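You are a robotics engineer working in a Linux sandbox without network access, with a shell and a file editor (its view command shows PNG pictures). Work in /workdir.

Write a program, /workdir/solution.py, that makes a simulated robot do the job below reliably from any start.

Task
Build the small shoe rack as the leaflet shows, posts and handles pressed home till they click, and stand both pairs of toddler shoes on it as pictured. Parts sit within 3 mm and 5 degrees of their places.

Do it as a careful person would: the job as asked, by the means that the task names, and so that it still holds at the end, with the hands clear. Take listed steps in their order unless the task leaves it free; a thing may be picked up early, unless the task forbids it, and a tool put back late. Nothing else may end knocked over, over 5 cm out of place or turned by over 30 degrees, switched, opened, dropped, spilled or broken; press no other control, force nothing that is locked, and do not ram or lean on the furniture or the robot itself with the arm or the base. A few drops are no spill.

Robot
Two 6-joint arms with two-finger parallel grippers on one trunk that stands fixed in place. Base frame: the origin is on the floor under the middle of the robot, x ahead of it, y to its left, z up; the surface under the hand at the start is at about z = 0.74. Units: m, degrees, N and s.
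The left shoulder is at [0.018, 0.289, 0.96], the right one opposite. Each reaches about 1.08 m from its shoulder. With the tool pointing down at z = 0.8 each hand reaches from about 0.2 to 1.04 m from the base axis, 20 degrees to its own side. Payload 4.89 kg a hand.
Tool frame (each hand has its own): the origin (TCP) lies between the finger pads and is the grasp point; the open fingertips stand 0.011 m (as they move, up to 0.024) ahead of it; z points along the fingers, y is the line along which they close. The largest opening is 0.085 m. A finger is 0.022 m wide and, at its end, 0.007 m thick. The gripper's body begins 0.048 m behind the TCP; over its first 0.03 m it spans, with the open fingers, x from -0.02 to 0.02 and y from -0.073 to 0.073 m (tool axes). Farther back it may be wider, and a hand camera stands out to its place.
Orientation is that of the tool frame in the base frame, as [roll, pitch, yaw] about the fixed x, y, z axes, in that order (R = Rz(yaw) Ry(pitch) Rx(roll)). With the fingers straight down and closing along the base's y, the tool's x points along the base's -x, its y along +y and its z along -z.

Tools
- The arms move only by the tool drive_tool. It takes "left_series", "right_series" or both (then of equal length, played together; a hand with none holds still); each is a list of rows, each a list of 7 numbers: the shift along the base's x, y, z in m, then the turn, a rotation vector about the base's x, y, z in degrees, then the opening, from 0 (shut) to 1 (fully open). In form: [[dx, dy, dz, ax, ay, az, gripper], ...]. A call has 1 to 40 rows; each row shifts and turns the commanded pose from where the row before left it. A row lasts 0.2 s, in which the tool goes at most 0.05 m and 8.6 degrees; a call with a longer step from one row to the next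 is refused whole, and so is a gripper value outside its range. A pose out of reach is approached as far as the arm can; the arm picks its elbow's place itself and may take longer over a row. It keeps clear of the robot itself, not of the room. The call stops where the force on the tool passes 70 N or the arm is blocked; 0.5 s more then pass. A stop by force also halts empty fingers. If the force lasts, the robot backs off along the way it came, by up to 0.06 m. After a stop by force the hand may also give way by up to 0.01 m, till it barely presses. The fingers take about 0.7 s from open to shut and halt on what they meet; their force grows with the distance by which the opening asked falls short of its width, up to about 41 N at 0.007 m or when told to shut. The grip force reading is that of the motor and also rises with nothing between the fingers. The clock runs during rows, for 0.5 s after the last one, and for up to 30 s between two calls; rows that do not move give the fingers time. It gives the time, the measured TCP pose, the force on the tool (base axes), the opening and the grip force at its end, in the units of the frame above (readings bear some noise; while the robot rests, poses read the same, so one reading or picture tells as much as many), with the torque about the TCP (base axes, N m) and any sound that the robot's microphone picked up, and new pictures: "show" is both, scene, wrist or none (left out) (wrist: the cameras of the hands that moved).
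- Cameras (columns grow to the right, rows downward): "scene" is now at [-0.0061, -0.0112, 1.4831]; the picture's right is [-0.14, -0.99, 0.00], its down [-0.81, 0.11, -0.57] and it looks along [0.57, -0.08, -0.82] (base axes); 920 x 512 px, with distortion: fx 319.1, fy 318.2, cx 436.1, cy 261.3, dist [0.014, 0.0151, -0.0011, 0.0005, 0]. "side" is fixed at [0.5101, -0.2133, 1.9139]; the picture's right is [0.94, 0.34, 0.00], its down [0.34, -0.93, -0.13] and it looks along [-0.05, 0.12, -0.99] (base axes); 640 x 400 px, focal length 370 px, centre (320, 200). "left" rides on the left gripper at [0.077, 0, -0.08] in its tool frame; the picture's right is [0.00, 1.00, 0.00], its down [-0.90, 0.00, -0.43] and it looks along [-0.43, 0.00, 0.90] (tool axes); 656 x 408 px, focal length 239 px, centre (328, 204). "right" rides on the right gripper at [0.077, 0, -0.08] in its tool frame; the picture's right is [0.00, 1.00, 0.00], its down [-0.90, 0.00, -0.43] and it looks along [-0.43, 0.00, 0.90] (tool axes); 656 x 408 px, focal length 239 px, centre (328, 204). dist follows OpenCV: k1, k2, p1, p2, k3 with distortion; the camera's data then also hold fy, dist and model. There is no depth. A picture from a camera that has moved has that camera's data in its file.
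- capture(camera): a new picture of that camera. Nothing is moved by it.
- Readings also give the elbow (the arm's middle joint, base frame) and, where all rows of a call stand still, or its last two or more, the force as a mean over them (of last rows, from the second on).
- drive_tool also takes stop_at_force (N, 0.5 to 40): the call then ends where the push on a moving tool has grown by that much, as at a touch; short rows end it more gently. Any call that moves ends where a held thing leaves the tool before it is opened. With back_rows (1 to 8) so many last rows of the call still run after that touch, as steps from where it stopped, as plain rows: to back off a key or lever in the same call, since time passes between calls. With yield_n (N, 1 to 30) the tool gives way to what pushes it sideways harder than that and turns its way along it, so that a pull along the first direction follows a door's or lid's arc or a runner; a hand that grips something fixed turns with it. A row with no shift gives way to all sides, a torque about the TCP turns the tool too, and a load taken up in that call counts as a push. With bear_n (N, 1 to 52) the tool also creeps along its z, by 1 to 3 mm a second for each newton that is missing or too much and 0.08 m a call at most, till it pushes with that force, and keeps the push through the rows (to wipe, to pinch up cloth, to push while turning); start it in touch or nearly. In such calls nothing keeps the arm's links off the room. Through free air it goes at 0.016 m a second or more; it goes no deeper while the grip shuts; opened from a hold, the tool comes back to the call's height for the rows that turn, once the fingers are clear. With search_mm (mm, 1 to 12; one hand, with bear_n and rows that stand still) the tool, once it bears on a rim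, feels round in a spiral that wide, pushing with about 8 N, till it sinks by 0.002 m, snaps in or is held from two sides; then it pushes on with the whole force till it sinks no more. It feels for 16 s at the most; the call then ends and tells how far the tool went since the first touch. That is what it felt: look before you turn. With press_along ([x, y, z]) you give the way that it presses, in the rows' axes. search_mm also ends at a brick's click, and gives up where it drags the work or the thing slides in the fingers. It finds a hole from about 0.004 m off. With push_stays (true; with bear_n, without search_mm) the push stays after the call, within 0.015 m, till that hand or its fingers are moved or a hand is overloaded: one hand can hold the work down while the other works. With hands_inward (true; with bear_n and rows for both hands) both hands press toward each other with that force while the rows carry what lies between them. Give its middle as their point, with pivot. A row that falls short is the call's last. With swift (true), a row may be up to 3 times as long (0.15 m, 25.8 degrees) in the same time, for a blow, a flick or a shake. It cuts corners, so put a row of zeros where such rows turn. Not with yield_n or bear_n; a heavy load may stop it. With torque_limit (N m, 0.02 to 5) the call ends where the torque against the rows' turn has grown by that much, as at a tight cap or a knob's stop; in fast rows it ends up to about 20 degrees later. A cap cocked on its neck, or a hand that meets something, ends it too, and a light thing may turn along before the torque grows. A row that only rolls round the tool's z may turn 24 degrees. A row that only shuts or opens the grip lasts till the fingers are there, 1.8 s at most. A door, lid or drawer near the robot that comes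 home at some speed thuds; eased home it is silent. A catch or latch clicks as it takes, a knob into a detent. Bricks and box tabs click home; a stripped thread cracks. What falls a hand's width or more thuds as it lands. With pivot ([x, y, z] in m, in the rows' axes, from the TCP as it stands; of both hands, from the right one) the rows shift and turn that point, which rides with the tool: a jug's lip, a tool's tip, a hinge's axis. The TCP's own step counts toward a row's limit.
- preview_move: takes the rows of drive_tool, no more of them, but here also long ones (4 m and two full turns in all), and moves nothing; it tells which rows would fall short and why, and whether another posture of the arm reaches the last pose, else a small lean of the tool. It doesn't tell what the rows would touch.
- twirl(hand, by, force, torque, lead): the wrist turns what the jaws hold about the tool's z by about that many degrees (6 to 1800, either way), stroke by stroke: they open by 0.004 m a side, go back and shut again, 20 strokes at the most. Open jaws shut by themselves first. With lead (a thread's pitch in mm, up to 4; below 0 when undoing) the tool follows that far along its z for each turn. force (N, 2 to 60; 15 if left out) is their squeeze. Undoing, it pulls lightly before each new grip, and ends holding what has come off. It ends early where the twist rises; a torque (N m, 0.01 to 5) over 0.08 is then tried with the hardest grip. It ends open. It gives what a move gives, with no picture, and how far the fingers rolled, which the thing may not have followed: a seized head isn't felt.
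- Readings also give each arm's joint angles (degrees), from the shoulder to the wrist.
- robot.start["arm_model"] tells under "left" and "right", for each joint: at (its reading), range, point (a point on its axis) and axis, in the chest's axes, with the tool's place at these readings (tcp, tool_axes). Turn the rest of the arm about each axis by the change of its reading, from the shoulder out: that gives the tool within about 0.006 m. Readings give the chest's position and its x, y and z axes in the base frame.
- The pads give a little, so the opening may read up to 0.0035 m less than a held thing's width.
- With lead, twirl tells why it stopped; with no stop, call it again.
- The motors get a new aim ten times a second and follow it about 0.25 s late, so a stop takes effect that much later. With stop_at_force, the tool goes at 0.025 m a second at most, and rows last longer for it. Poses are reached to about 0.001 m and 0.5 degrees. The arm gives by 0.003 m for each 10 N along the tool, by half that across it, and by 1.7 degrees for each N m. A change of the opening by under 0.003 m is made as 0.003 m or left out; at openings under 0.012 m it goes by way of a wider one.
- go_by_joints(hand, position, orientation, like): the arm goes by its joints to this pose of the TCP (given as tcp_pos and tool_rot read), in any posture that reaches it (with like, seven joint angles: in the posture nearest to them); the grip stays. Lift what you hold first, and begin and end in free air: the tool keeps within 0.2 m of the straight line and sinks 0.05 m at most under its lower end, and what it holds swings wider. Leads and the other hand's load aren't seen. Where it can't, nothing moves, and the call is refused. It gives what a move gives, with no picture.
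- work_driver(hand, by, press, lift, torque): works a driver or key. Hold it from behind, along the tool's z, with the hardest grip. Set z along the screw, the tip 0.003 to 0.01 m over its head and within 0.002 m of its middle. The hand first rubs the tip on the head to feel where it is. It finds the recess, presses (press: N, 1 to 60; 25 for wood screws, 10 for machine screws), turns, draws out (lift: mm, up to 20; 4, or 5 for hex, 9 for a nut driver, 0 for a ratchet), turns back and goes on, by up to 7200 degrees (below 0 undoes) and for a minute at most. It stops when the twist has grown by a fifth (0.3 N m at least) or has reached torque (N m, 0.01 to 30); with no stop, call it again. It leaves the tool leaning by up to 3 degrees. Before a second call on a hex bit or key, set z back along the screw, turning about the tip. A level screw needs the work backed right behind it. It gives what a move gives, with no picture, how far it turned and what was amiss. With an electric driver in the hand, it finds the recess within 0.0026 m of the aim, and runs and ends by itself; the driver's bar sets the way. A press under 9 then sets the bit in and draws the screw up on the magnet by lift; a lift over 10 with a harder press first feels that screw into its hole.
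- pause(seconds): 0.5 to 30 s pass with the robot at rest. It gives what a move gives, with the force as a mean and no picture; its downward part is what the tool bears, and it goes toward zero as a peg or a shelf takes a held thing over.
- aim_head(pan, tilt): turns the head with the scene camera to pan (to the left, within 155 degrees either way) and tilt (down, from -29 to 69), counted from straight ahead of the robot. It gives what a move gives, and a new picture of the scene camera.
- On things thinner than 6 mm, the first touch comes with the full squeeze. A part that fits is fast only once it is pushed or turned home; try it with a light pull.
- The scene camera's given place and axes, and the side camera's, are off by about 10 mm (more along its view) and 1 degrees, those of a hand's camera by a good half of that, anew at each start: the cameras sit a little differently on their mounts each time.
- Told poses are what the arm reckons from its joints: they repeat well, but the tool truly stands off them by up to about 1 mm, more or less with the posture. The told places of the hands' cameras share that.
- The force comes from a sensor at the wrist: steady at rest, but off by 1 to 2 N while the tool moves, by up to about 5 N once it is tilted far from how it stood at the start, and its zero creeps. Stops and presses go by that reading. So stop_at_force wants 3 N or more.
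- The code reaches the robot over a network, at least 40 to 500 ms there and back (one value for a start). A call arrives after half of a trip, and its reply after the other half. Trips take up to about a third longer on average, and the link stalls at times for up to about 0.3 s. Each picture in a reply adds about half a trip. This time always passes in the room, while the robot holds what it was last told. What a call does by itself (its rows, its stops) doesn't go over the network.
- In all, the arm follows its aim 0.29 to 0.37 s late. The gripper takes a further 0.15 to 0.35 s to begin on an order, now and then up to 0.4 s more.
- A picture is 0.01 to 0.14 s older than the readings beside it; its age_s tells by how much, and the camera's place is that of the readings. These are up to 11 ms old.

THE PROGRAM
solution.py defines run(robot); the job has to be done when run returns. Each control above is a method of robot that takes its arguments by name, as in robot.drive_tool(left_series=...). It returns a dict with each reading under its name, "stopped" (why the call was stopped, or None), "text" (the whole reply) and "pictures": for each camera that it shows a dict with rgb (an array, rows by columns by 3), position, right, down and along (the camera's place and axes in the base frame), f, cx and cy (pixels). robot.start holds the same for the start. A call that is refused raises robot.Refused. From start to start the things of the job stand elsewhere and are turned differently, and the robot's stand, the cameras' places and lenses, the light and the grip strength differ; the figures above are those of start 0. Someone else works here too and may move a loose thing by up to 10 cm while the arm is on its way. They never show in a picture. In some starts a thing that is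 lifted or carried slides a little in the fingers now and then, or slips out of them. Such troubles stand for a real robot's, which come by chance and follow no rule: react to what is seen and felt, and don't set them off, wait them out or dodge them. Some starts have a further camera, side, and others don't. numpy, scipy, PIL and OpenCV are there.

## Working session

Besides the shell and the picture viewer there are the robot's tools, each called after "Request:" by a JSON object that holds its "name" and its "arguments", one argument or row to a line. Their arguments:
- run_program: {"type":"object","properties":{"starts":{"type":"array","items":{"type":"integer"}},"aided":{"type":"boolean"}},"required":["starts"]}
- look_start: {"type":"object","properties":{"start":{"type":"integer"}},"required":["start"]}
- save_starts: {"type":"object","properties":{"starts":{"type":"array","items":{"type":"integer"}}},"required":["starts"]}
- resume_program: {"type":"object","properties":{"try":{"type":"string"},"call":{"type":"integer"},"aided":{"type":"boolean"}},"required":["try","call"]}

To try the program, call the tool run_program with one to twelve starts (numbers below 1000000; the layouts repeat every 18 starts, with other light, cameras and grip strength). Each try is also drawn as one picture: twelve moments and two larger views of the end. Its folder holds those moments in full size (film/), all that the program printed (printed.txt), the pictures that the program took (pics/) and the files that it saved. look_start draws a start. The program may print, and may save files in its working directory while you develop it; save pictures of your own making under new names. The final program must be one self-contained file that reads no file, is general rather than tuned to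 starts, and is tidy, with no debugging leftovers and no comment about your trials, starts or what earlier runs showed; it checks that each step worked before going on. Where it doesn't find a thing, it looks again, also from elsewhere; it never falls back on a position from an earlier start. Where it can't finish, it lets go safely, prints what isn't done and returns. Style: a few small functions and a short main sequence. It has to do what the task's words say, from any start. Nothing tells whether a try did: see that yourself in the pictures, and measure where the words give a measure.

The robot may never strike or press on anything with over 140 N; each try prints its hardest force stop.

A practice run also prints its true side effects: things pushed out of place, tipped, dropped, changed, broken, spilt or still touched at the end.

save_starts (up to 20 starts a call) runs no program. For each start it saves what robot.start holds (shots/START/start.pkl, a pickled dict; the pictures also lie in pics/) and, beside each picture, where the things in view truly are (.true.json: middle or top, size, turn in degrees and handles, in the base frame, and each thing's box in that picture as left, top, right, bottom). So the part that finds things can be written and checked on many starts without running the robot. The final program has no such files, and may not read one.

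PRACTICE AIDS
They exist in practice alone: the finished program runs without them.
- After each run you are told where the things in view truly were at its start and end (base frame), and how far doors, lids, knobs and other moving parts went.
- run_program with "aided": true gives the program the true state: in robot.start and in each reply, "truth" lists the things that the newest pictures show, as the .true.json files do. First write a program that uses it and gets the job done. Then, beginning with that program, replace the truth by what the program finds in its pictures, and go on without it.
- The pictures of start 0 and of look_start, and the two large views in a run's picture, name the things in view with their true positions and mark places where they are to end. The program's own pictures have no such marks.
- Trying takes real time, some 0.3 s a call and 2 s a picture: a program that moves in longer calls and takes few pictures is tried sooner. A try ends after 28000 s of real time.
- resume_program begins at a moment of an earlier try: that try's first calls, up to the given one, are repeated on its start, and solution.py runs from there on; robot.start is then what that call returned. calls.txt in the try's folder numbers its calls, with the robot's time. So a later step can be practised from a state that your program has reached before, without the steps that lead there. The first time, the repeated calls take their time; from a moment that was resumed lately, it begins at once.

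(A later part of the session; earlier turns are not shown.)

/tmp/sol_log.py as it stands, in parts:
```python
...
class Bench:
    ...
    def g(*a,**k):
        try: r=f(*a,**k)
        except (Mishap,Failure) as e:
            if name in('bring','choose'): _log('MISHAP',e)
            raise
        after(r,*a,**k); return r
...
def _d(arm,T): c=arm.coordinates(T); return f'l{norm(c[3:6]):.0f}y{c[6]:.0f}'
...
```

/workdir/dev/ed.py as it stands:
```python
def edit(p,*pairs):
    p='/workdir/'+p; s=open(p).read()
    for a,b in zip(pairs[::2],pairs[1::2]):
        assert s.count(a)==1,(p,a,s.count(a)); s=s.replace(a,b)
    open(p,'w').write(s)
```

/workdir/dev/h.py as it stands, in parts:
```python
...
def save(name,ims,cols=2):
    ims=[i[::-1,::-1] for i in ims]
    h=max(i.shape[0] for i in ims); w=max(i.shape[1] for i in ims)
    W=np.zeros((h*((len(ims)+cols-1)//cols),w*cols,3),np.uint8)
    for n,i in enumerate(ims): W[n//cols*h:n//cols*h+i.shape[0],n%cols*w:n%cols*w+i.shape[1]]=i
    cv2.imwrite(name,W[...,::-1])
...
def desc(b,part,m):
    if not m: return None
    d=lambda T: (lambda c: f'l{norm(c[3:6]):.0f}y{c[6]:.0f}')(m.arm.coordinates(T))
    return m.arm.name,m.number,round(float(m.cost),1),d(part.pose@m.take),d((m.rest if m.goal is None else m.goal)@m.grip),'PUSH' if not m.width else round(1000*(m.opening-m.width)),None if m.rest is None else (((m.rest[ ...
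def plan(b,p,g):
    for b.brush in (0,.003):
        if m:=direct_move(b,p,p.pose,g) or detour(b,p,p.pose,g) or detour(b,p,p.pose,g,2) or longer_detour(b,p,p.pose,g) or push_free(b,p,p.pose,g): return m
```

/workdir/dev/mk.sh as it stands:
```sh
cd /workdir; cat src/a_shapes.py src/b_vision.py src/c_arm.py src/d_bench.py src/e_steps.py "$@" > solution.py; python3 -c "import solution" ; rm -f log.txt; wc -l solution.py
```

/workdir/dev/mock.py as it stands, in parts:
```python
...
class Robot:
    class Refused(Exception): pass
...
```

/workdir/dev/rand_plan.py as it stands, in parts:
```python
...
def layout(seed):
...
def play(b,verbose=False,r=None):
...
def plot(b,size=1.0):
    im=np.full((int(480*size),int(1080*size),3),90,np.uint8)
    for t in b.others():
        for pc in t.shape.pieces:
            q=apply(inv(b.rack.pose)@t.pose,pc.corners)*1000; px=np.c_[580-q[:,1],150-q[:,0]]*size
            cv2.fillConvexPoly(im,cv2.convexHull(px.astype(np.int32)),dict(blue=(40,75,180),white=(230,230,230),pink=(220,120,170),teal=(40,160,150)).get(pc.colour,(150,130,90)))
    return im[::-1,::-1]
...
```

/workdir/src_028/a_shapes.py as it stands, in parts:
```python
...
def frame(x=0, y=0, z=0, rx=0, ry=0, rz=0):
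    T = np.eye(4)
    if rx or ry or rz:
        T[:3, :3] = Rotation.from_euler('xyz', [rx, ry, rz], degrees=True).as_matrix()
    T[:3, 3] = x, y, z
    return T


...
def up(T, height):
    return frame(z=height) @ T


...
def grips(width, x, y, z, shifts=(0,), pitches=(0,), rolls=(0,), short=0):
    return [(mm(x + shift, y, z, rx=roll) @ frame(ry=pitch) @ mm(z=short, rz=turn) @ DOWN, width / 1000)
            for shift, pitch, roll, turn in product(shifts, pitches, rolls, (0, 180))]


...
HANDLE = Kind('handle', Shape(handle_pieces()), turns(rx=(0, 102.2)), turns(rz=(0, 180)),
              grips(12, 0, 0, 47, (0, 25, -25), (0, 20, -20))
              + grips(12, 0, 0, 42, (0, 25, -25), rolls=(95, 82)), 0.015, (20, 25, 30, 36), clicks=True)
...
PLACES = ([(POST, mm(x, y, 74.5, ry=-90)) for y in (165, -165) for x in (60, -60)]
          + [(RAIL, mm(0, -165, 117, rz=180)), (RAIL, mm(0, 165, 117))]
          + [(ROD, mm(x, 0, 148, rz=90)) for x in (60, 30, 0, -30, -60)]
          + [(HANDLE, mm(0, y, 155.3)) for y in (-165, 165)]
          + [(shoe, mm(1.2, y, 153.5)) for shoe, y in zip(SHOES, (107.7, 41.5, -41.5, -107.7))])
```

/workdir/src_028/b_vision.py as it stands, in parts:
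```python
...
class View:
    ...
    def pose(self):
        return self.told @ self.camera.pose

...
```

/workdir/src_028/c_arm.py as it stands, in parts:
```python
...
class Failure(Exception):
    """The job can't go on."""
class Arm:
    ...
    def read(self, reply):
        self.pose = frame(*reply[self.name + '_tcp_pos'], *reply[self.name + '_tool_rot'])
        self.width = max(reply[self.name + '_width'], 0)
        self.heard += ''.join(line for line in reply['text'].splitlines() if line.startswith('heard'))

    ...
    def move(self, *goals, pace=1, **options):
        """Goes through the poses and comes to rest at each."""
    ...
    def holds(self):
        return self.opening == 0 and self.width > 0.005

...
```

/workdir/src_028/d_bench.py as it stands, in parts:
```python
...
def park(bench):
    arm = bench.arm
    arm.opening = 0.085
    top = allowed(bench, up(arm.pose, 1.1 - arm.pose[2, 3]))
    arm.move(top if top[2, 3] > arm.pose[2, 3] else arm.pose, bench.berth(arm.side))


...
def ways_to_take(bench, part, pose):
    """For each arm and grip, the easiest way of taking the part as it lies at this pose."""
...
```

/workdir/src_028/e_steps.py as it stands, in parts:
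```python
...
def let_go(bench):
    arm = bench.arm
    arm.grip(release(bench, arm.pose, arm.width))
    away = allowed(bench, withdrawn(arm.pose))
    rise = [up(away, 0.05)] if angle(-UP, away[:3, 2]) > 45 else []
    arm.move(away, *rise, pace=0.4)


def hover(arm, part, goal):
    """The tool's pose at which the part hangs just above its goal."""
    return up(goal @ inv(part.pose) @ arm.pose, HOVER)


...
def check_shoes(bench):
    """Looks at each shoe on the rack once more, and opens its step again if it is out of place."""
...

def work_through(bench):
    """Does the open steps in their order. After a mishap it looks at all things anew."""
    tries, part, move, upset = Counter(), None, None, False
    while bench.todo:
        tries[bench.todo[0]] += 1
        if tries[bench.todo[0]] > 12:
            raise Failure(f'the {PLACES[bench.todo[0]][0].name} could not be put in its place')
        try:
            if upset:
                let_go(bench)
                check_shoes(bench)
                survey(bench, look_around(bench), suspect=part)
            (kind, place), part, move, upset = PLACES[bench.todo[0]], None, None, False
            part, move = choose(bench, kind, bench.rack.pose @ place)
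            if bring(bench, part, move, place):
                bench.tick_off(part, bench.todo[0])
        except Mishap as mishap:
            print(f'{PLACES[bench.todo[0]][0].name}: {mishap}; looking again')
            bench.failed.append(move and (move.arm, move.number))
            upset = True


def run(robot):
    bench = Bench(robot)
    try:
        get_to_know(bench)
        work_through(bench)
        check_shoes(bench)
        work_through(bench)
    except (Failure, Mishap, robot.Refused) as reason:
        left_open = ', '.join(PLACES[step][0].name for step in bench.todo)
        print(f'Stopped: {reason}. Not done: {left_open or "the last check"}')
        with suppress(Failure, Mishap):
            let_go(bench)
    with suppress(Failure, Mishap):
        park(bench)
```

```bash
cd /workdir; grep -l FAIL /tmp/* 2>/dev/null | head -20; grep -h FAIL /tmp/rp* /tmp/r? 2>/dev/null | grep -E "^[0-9]+ \[" | cut -c1-170 | head -20; sed -n 1,200p dev/mock.py | cut -c1-220 | head -120
```

```text
/tmp/l78
/tmp/l79
/tmp/r0.txt
/tmp/r1.txt
/tmp/rp1
1005 [548.  95.] ['DROP post', 'via post', 'DROP end rail', 'FAIL no end rail is within grasp'] 199
"""kinematic mock: python3 dev/mock.py LAYOUT [slip_prob move_prob seed]"""
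import sys,os,pickle,time,numpy as np,cv2
lay=sys.argv[1]; ps,pm,seed=(list(map(float,sys.argv[2:]))+[0,0,0])[:3]
os.makedirs(f'/tmp/mock{lay}',exist_ok=True); os.chdir(f'/tmp/mock{lay}')
exec(compile(open('/workdir/solution.py').read(),'solution.py','exec'))
rng=np.random.default_rng(int(seed)); K={k.name:k for k in [POST,RAIL,ROD,HANDLE,*SHOES]}
COL=dict(blue=(40,75,130),white=(215,215,220),pink=(190,110,150),teal=(40,120,115))
import traceback,types
ELB={}; LA=None
def elbow(a,T):
    w=a.wrist(T)[1][2]-a.shoulder; d=norm(w); el=np.arctan2(w[2],np.hypot(*w[:2]))+np.arccos((.425**2+d*d-.392**2)/(2*.425*d))
    return a.shoulder+.425*np.r_[np.cos(el)*w[:2]/norm(w[:2]),np.sin(el)]
def elbow_note(s,T):
    global LA
    LA=LA or Arm(s,'left'); e=elbow(LA,T); key='/'.join(f.name for f in traceback.extract_stack() if f.filename=='solution.py' and f.name not in('run','work_through','fit','bring','drive','move','carry','<lambda>','trans
    ELB[key]=min(ELB.get(key,(9,)),(round(s.wall-e[1],3).item(),e.round(2).tolist(),LA.coordinates(T).round(2).tolist()))
class Robot:
    class Refused(Exception): pass
    def __init__(s):
        s.start=pickle.load(open(f'/workdir/shots/{lay}/start.pkl','rb')); d=pickle.load(open(f'/workdir/runs/011_start{lay}/v016.pkl','rb'))
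        s.rack=Thing(TIER,d['rack']); s.z=d['rack'][2,3]; s.wall=d['wall']; s.parts=[Thing(K[k].shape,p,K[k]) for k,p in d['parts']]
        s.T={h:frame(*s.start[h+'_tcp_pos'],*s.start[h+'_tool_rot']) for h in('left','right')}; s.w=dict(left=.085,right=.085); s.held={}; s.t=0; s.slip=None; s.snapped=set()
    def reply(s,stopped=None,text=''):
        r=dict(stopped=stopped,text=text,time_s=s.t)
        for h,T in s.T.items(): r.update({h+'_tcp_pos':T[:3,3].tolist(),h+'_tool_rot':Rotation.from_matrix(T[:3,:3]).as_euler('xyz',degrees=True).tolist(),h+'_width':s.w[h],h+'_ft_force':[0,0,0]})
        return r
    def place(s,p,tol=.006):
        for k,pl in PLACES:
            G=s.rack.pose@pl
            if k is p.kind and norm((p.pose-G)[:2,3])<tol and p.pose[2,3]<G[2,3]+.02 and p.pose[2,3]>G[2,3]-.02: return G
    def drop(s,p,wild=False):
        G=s.place(p)
        if G is not None and not wild: p.pose[2,3]=G[2,3]; return
        rest=p.kind.rests[rng.integers(len(p.kind.rests))] if wild else p.kind.rests[0]
        if wild and p.kind is POST: rest=p.kind.rests[1]
        x,y=p.middle()[:2]
        if wild: x,y=s.rack.pose[:2,3]+(-.19,rng.choice([-.29,-.33,0.0])*(p.kind is not ROD)+(p.kind is ROD)*-.2)
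        p.pose=frame(x,y,rz=heading(p.pose))@lying(p.shape,rest,s.z)
    def drive_tool(s,left_series=None,right_series=None,**o):
        h='left' if left_series else 'right'; rows=np.array(left_series or right_series); text=''; s.t+=.6
        assert len(rows)<=40 and norm(rows[:,:3],axis=1).max()<=.05 and norm(rows[:,3:6],axis=1).max()<=8.6 and (rows[:,6]>=0).all() and (rows[:,6]<=1).all()
        if 'bear_n' in o: return s.reply(None,'heard: snap' if o['bear_n']>30 else '')
        for r in rows:
            s.t+=.2; T=s.T[h]; N=twist(T[:3,3]+r[:3],r[3:6])@frame(*-T[:3,3])@T; s.T[h]=N; w=r[6]*.085
            if h=='left': elbow_note(s,N)
            if h in s.held and w>s.w[h]: s.drop(s.held.pop(h)[0])
            if h not in s.held:
                s.w[h]=w
                for p in s.parts if w==0 else []:
                    q=apply(inv(N),p.skin()); q=q[(abs(q[:,0])<.011)&(abs(q[:,2]-.005)<.019)&(abs(q[:,1])<.032)]
                    if len(q)>2:
                        s.w[h]=min((g[1] for g in p.kind.grips),key=lambda g:abs(g-np.ptp(q[:,1]))); s.held[h]=p,inv(N)@p.pose; s.slip=rng.integers(4,12) if rng.random()<ps else None; break
            else:
                p,G=s.held[h]; p.pose=N@G; P=s.place(p); low=(p.pose[2,3]-P[2,3]) if P is not None else p.skin()[:,2].min()-s.z
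                if s.slip is not None:
                    s.slip-=1
                    if s.slip==0: s.held.pop(h); s.w[h]=0; s.slip=None; s.drop(p,True); return s.reply('the held thing left the tool')
                if low<0 and r[2]<0:
                    s.T[h]=up(N,-low); p.pose=s.T[h]@G
                    if o: return s.reply('changed by as much as was asked')
                    if P is not None and p.kind.clicks and p not in s.snapped: s.snapped.add(p); text='heard: snap'
        if not s.held and not o and rng.random()<pm:
            p=min(s.parts,key=lambda p:norm(p.middle()-s.T[h][:3,3]))
            if s.place(p) is None and p.kind is not POST: p.pose=frame(*rng.uniform(-.025,.025,2))@p.pose
        return s.reply(None,text)
    def capture(s,camera):
        T=s.T[camera]; C=frame(.077,0,-.08); C[:3,:3]=Rotation.from_matrix(np.c_[(0,1,0),(-.9,0,-.43),(-.43,0,.9)]).as_matrix(); C=T@C
        v,u=np.mgrid[:408,:656]; rays=np.dstack([(u-327.5)/239,(v-203.5)/239,np.ones(u.shape)])@C[:3,:3].T; eye=C[:3,3]
        D=np.where(rays[...,2]<-.01,(s.z-eye[2])/np.minimum(rays[...,2],-.01),9); P=eye+rays*D[...,None]-s.rack.pose[:3,3]
        im=np.zeros((408,656,3),np.float32)+(110,110,112); im[(P[...,1]<s.wall-s.rack.pose[1,3])&(P[...,1]>-.62)&(P[...,0]>-.3)&(P[...,0]<.3)]=(150,105,55)
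        im[(abs(P[...,1])<.46)&(P[...,0]>-.275)&(P[...,0]<.085)]=(85,85,90); D=D+.002
        for t in [s.rack,*s.parts,Thing(hand_shape(round(1000*s.w[camera])),T)]:
            e=apply(inv(t.pose),eye)
            for pc in t.shape.pieces:
                q=apply(inv(C)@t.pose,pc.corners)
                if q[:,2].max()<.01: continue
                px=q[:,:2]/np.maximum(q[:,2:],1e-3)*239+(327.5,203.5); (a,b),(c,d)=np.clip(px.min(0),0,(656,408)).astype(int),np.clip(px.max(0)+2,0,(656,408)).astype(int)
                if a>=c or b>=d: continue
                sl=(rays[b:d,a:c]@(t.pose[:3,:3]@pc.planes[:,:3].T)+1e-12).astype(np.float32); re=-(pc.planes[:,:3]@e+pc.planes[:,3]).astype(np.float32)/sl
                en=np.where(sl<0,re,0).max(2); hit=(en>0)&(en<np.minimum(np.where(sl>0,re,9).min(2),D[b:d,a:c]))
                D[b:d,a:c][hit]=en[hit]; im[b:d,a:c][hit]=COL.get(pc.colour,(200,200,200) if t.kind else (20,20,20))
        r=s.reply(); r['pictures']={camera:dict(rgb=cv2.GaussianBlur(im,(0,0),.8).astype(np.uint8),position=eye,right=C[:3,0],down=C[:3,1],along=C[:3,2],f=239,cx=328,cy=204)}
        return r
    def pause(s,seconds): s.t+=seconds; return s.reply()
R=Robot(); t0=time.time(); run(R)
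print([(p.kind.name,(p.middle()-R.rack.pose[:3,3]).round(3)*1000) for p in R.parts if R.place(p,.003) is None]); print('placed',sum(R.place(p,.003) is not None for p in R.parts),'of 17; sim',round(R.t),'real',round(time.
for k,v in sorted(ELB.items(),key=lambda kv:kv[1])[:5]: print('   ',k,v)
```

```bash
cd /workdir; grep -h FAIL /tmp/r0.txt /tmp/r1.txt | cut -c1-170 | head; cat > /tmp/q3.py <<'E'
import sys; seeds=list(map(int,sys.argv[1:])); sys.argv=sys.argv[:1]
exec(open('/workdir/dev/rand_plan.py').read())
ims=[]
for seed in seeds:
    b=layout(seed); notes,k=play(b,r=np.random.default_rng(seed) if seed>=1000 and seed<2000 else None); print(seed,(b.origin[:2]*1000).round(),notes,flush=True); ims.append(plot(b,.7))
save('/workdir/v/a.png',ims)
E
```

```text
269 [598.  -6.] ['FAIL no end rail is within grasp'] 43
413 [540.   2.] ['FAIL no handle is within grasp'] 48
669 [545. -79.] ['FAIL no handle is within grasp'] 33
```

```bash
cd /workdir; export OMP_NUM_THREADS=1; timeout 570 python /tmp/q3.py 269 413 669 1005
```

```text
269 [598.  -6.] ['FAIL no end rail is within grasp']
413 [540.   2.] ['FAIL no handle is within grasp']
669 [545. -79.] ['FAIL no handle is within grasp']
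1005 [548.  95.] ['DROP post', 'via post', 'DROP end rail', 'via end rail', 'via end rail', 'via handle', 'DROP left pink shoe', 'via left pink shoe', 'DROP left teal shoe', 'via left teal shoe']
```

View /workdir/v/a.png

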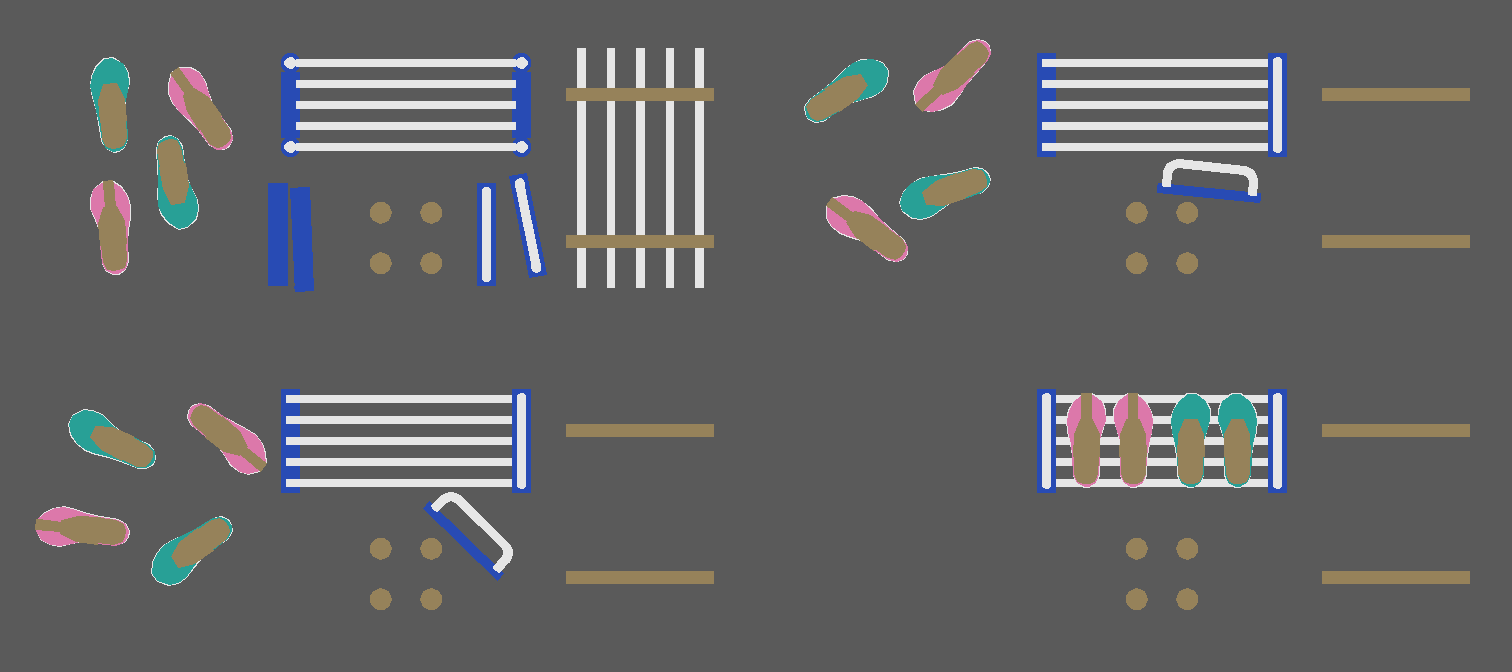

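```bash
cd /workdir; export OMP_NUM_THREADS=1; cat > /tmp/q4.py <<'E'
import sys; sys.argv=sys.argv[:1]
exec(open('/workdir/dev/rand_plan.py').read())
extra=grips(8,0,0,4,(0,45,-45),(0,),rolls=(98,))+[(g@frame(ry=a),w) for g,w in grips(8,0,0,4,(45,-45),rolls=(98,)) for a in (25,-25)]
for seed in (413,669):
    b=layout(seed); notes,k=play(b)
    p=[p for p in b.parts if p.kind is HANDLE][0]; g=b.rack.pose@PLACES[12][1]
    print(seed,notes,len(ways_to_take(b,p,p.pose)),[ (m.arm.name,m.number,round(m.cost,1)) for m in ways_to_take(b,p,p.pose)])
    n=len(HANDLE.grips); HANDLE.grips+=extra
    print([ (m.arm.name,m.number,round(m.cost,1)) for m in ways_to_take(b,p,p.pose)])
    t=time.time(); print(desc(b,p,plan(b,p,g)),time.time()-t)
    del HANDLE.grips[n:]
E
timeout 570 python /tmp/q4.py
```

```text
(no output)
```

```bash
cd /workdir; export OMP_NUM_THREADS=1; timeout 400 python -u /tmp/q4.py
```

```text
413 ['FAIL no handle is within grasp'] 0 []
[]
```

```bash
cd /workdir; cat > /tmp/e1.py <<'E'
exec(open('/workdir/dev/ed.py').read())
edit('src/e_steps.py','''def hover(arm, part, goal):''','''def free_hand(bench):
    """Breaks off: lowers what the hand still holds till it rests on something, and lets go."""
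    arm = bench.arm
    if arm.holds():
        with suppress(Mishap):
            arm.move(up(arm.pose, bench.origin[2] - arm.pose[2, 3]), pace=0.1, stop_at_force=5)
    let_go(bench)


def hover(arm, part, goal):''','''            if upset:
                let_go(bench)
''','''            if upset:
                free_hand(bench)
''','''        work_through(bench)
        check_shoes(bench)
        work_through(bench)
    except (Failure, Mishap, robot.Refused) as reason:
        left_open = ', '.join(PLACES[step][0].name for step in bench.todo)
        print(f'Stopped: {reason}. Not done: {left_open or "the last check"}')
        with suppress(Failure, Mishap):
            let_go(bench)
    with suppress(Failure, Mishap):
        park(bench)''','''        finish(bench)
    except (Failure, Mishap, robot.Refused) as reason:
        left_open = ', '.join(PLACES[step][0].name for step in bench.todo)
        print(f'Stopped: {reason}. Not done: {left_open or "the last check"}')
        with suppress(Failure, Mishap, robot.Refused):
            free_hand(bench)
    with suppress(Failure, Mishap, robot.Refused):
        park(bench)''','''def run(robot):''','''def finish(bench):
    """Works till a last look finds no step open."""
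    for _ in range(3):
        work_through(bench)
        check_shoes(bench)
        if not bench.todo:
            return
    raise Failure("the shoes won't stay in their places")


def run(robot):''')
E
python /tmp/e1.py; sed -i 's/^def finish(bench):/def do_job(bench):/; s/        finish(bench)/        do_job(bench)/' src/e_steps.py; tail -62 src/e_steps.py; sh dev/mk.sh
cat > /tmp/mockfail.py <<'E'
src=open('/workdir/dev/mock.py').read()
src=src.replace("R=Robot(); t0","""_d=Robot.drive_tool; N=[0]
def d(s,**k):
    if s.held:
        N[0]+=1
        if N[0]==7: raise s.Refused('test')
    r=_d(s,**k)
    if N[0]>=6: print({a:b for a,b in k.items() if 'series' not in a},[T[:3,3].round(3) for T in s.T.values()],s.w,len(s.held),r['stopped'])
    return r
Robot.drive_tool=d
R=Robot(); t0""")
exec(src)
E
export OMP_NUM_THREADS=1; (python dev/mock.py 12 0.1 0.04 5 > /tmp/m12 2>&1 &) ; python /tmp/mockfail.py 4 2>&1 | cut -c1-260 | head -20
```

```text
        return True
    if part.kind is POST:   # it clicks one way up only, though its ends look alike
        part.socket = place @ frame(rz=180)
        part.pose = bench.rack.pose @ part.socket
    return False


# ---------------------------------------------------------------- the job

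def check_shoes(bench):
    """Looks at each shoe on the rack once more, and opens its step again if it is out of place."""
    for step, shoe in list(bench.shoes.items()):
        use(bench, min(bench.arms, key=lambda arm: arm.stretch(shoe.pose @ DOWN)))
        if not (inspect(bench, shoe) and in_place(bench, shoe, PLACES[step][1], 0.003)):
            bench.parts.append(bench.shoes.pop(step))
            bench.todo = sorted([*bench.todo, step])


def work_through(bench):
    """Does the open steps in their order. After a mishap it looks at all things anew."""
    tries, part, move, upset = Counter(), None, None, False
    while bench.todo:
        tries[bench.todo[0]] += 1
        if tries[bench.todo[0]] > 12:
            raise Failure(f'the {PLACES[bench.todo[0]][0].name} could not be put in its place')
        try:
            if upset:
                free_hand(bench)
                check_shoes(bench)
                survey(bench, look_around(bench), suspect=part)
            (kind, place), part, move, upset = PLACES[bench.todo[0]], None, None, False
            part, move = choose(bench, kind, bench.rack.pose @ place)
            if bring(bench, part, move, place):
                bench.tick_off(part, bench.todo[0])
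        except Mishap as mishap:
            print(f'{PLACES[bench.todo[0]][0].name}: {mishap}; looking again')
            bench.failed.append(move and (move.arm, move.number))
            upset = True


def do_job(bench):
    """Works till a last look finds no step open."""
    for _ in range(3):
        work_through(bench)
        check_shoes(bench)
        if not bench.todo:
            return
    raise Failure("the shoes won't stay in their places")


def run(robot):
    bench = Bench(robot)
    try:
        get_to_know(bench)
        do_job(bench)
    except (Failure, Mishap, robot.Refused) as reason:
        left_open = ', '.join(PLACES[step][0].name for step in bench.todo)
        print(f'Stopped: {reason}. Not done: {left_open or "the last check"}')
        with suppress(Failure, Mishap, robot.Refused):
            free_hand(bench)
    with suppress(Failure, Mishap, robot.Refused):
        park(bench)
1419 solution.py
{'stop_at_force': 4} [array([0.527, 0.2  , 0.88 ]), array([ 0.3 , -0.55,  1.25])] {'left': 0.016, 'right': np.float64(0.085)} 1 changed by as much as was asked
Stopped: test. Not done: post, post, post, end rail, end rail, rod, rod, rod, rod, rod, handle, handle, left pink shoe, right pink shoe, left teal shoe, right teal shoe
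{'stop_at_force': 5} [array([0.527, 0.2  , 0.88 ]), array([ 0.3 , -0.55,  1.25])] {'left': 0.016, 'right': np.float64(0.085)} 1 changed by as much as was asked
{} [array([0.527, 0.2  , 0.88 ]), array([ 0.3 , -0.55,  1.25])] {'left': np.float64(0.026000000000000002), 'right': np.float64(0.085)} 0 None
{} [array([0.527, 0.2  , 0.93 ]), array([ 0.3 , -0.55,  1.25])] {'left': np.float64(0.026000000000000002), 'right': np.float64(0.085)} 0 None
{} [array([0.3 , 0.42, 1.25]), array([ 0.3 , -0.55,  1.25])] {'left': np.float64(0.085), 'right': np.float64(0.085)} 0 None
[('post', array([-154.,  -36.,   62.])), ('post', array([-227.,  -37.,   62.])), ('end rail', array([-224.,  120.,   23.])), ('end rail', array([-171.,  200.,   23.])), ('rod', array([ -89., -335.,   13.])), ('rod', array([ -90., -377.,   13.])), ('rod', array
placed 2 of 17; sim 105 real 52
    get_to_know/learn_cameras/look_around/travel (0.222, [-0.06, 0.44, 1.37], [0.39, 0.22, 1.17, -0.0, 0.0, 0.0, 0.0])
    get_to_know/learn_cameras/use/park (0.222, [-0.05, 0.45, 1.37], [0.4, 0.25, 1.19, 9.96, -0.87, 0.0, 30.36])
    do_job/pick_up/approach/look_at/travel (0.232, [0.01, 0.44, 1.38], [0.43, 0.16, 1.05, 0.0, 0.0, -0.0, 0.03])
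    do_job/pick_up/approach/travel (0.238, [0.05, 0.43, 1.38], [0.36, 0.07, 0.99, -0.0, 0.0, 0.0, -0.63])
    park (0.242, [-0.01, 0.43, 1.38], [0.47, 0.25, 1.14, 0.0, 0.09, -0.0, 0.15])
```

```bash
cd /workdir; for i in $(seq 50); do grep -q placed /tmp/m12 && break; sleep 10; done; grep -v "^    " /tmp/m12 | cut -c1-160; python -m pyflakes solution.py 2>&1 | head; grep -n -i -E "start [0-9]|trial|debug|run [0-9]|open\(|pickle|truth" solution.py | head -30; awk 'length>120' solution.py | wc -l; grep -n "#" solution.py | cut -c1-170
```

```text
post: it slipped out; looking again
post: it slipped out; looking again
post: the post is not where it was let go; looking again
handle: it slipped out; looking again
right pink shoe: it slipped out; looking again
right pink shoe: the right pink shoe is not where it was let go; looking again
left teal shoe: it slipped out; looking again
[]
placed 17 of 17; sim 780 real 407
python3.13: No module named pyflakes
817:    trial = Thing(thing.shape, thing.pose, thing.kind)
818:    found = settle(views, trial, bench.others(thing), flat) > SEEN
820:        thing.pose = trial.pose
849:        trial = Thing(kind.shape, pose, kind)
850:        score, fill = settle(views, trial, others), filling(clues, trial)
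851:        return (score + fill / 4, score, trial) if fill > 0.2 and score + fill / 4 > best[0] + margin else best
882:        trials = [Thing(shoe.shape, pose, shoe.kind) for shoe, pose in zip(pair, poses)]
883:        score = sum(settle(views, trial, others) + support(views, trial, others, tolerance=1)
884:                    for trial in trials if trial.pose is not None)
886:            best, fitted = score, trials
887:    for shoe, trial in zip(pair, fitted if best else []):
888:        shoe.pose = trial.pose
894:        trial = Thing(bench.rack.shape, pose)
895:        if abs(heading(pose)) < 90 and (score := settle(views, trial, [])) > best:
896:            bench.rack.pose, best = trial.pose, score
1209:        trial = Thing(HELD_POST if part.kind is POST else part.shape, pose)
1210:        refine([view], trial, others, play, (10, 6, 4, 2.5), about)
1211:        score = support([view], trial, others) - 0.08 * (pose is not poses[0])
1212:        best = max(best, (score, trial.pose), key=lambda b: b[0])
0
19:# ---------------------------------------------------------------- frames
71:# ---------------------------------------------------------------- shapes
115:        self.socket = None   # its pose on the rack, while it is stuck there the wrong way up
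162:# Cuts through a left shoe from heel to toe: x; the sole's bottom, top, left and right;
163:# the upper's left and right at half height; its top's x, z, left and right.
206:# ---------------------------------------------------------------- the parts and their places
212:    rests: list            # the ways in which it stands or lies
213:    twins: list            # the turns that leave it as it was
214:    grips: list            # tool poses in its frame, each with its width there
215:    spare: float           # how much wider than that the fingers open
216:    leans: tuple = ()      # tilts from which it falls upright
217:    clicks: bool = False   # it is pressed home
218:    shoe: str = ''         # the colour of its pair
241:HELD_POST = Shape([tube('white', (-64, 0, 0), (62.5, 0, 0), 8, 1.3)], lit=1)   # its bright end looks longer
258:# The leaflet's steps: each part's pose in the frame of the rack, whose long side runs along y.
266:# ---------------------------------------------------------------- pictures
548:# ---------------------------------------------------------------- arms
608:        folded = angle(joints[2] - joints[1], T[:3, 2]) < 46   # so that the fingers would meet the wrist
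676:# ---------------------------------------------------------------- what is on the table
683:    number: int               # which of the part's grips it uses
686:    width: float              # 0 for a push
688:    goal: np.ndarray = None   # the part's pose when it is let go
689:    rest: np.ndarray = None   # where it comes to rest, if this is only a stop on its way
700:        self.todo = list(range(len(PLACES)))     # the steps that are still open
701:        self.shoes = {}                          # those that stand on the rack, by their steps
702:        self.holders = []                        # the rings and stands that parts came in
703:        self.failed = []                         # the grips that went wrong in the present step
704:        self.brush = 0                           # how far things may be brushed aside, as a last resort
705:        self.origin = np.array([0.5, 0, 0.75])   # the tier's first place; till it is seen, a near one
806:# ---------------------------------------------------------------- finding things
981:# ---------------------------------------------------------------- choosing a grip
1152:# ---------------------------------------------------------------- handling one part
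1154:SEATED = 0.006   # a part that stops higher than this above its goal has met a rim
1359:    if part.kind is POST:   # it clicks one way up only, though its ends look alike
1365:# ---------------------------------------------------------------- the job
```

```bash
cd /workdir; sed -i 's/\btrials\b/models/g; s/\btrial\b/model/g' src/*.py; grep -n "\bmodels\b" src/*.py | cut -c1-150; sh dev/mk.sh; awk 'length>120' solution.py | wc -l; python - <<'E'
import ast,re,collections
s=open('/workdir/solution.py').read(); t=ast.parse(s)
names=[n.name for n in ast.walk(t) if isinstance(n,(ast.FunctionDef,ast.ClassDef))]+[a.asname or a.name for n in ast.walk(t) if isinstance(n,(ast.Import,ast.ImportFrom)) for a in n.names]+[x.id for n in t.body if isinstance(n,ast.Assign) for x in ast.walk(n.targets[0]) if isinstance(x,ast.Name)]
print('unused',[n for n in names if len(re.findall(r'\b'+n+r'\b',s))<2])
print('longest',sorted(((n.end_lineno-n.lineno+1,n.name) for n in ast.walk(t) if isinstance(n,ast.FunctionDef)),reverse=True)[:6])
E
rm -rf src_029; cp -r src src_029; cp solution.py /tmp/final_029.py; md5sum solution.py
```

```text
src/b_vision.py:50:        """The depth and the colour of what the models put at these pixels."""
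src/d_bench.py:209:        models = [Thing(shoe.shape, pose, shoe.kind) for shoe, pose in zip(pair, poses)]
src/d_bench.py:211:                    for model in models if model.pose is not None)
src/d_bench.py:213:            best, fitted = score, models
1419 solution.py
0
unused ['run']
longest [(29, 'guesses'), (25, 'outline'), (24, 'edges'), (24, '__init__'), (22, 'search'), (20, 'work_through')]
5155ebe56674ed253b122a72b785f2c9  solution.py
```

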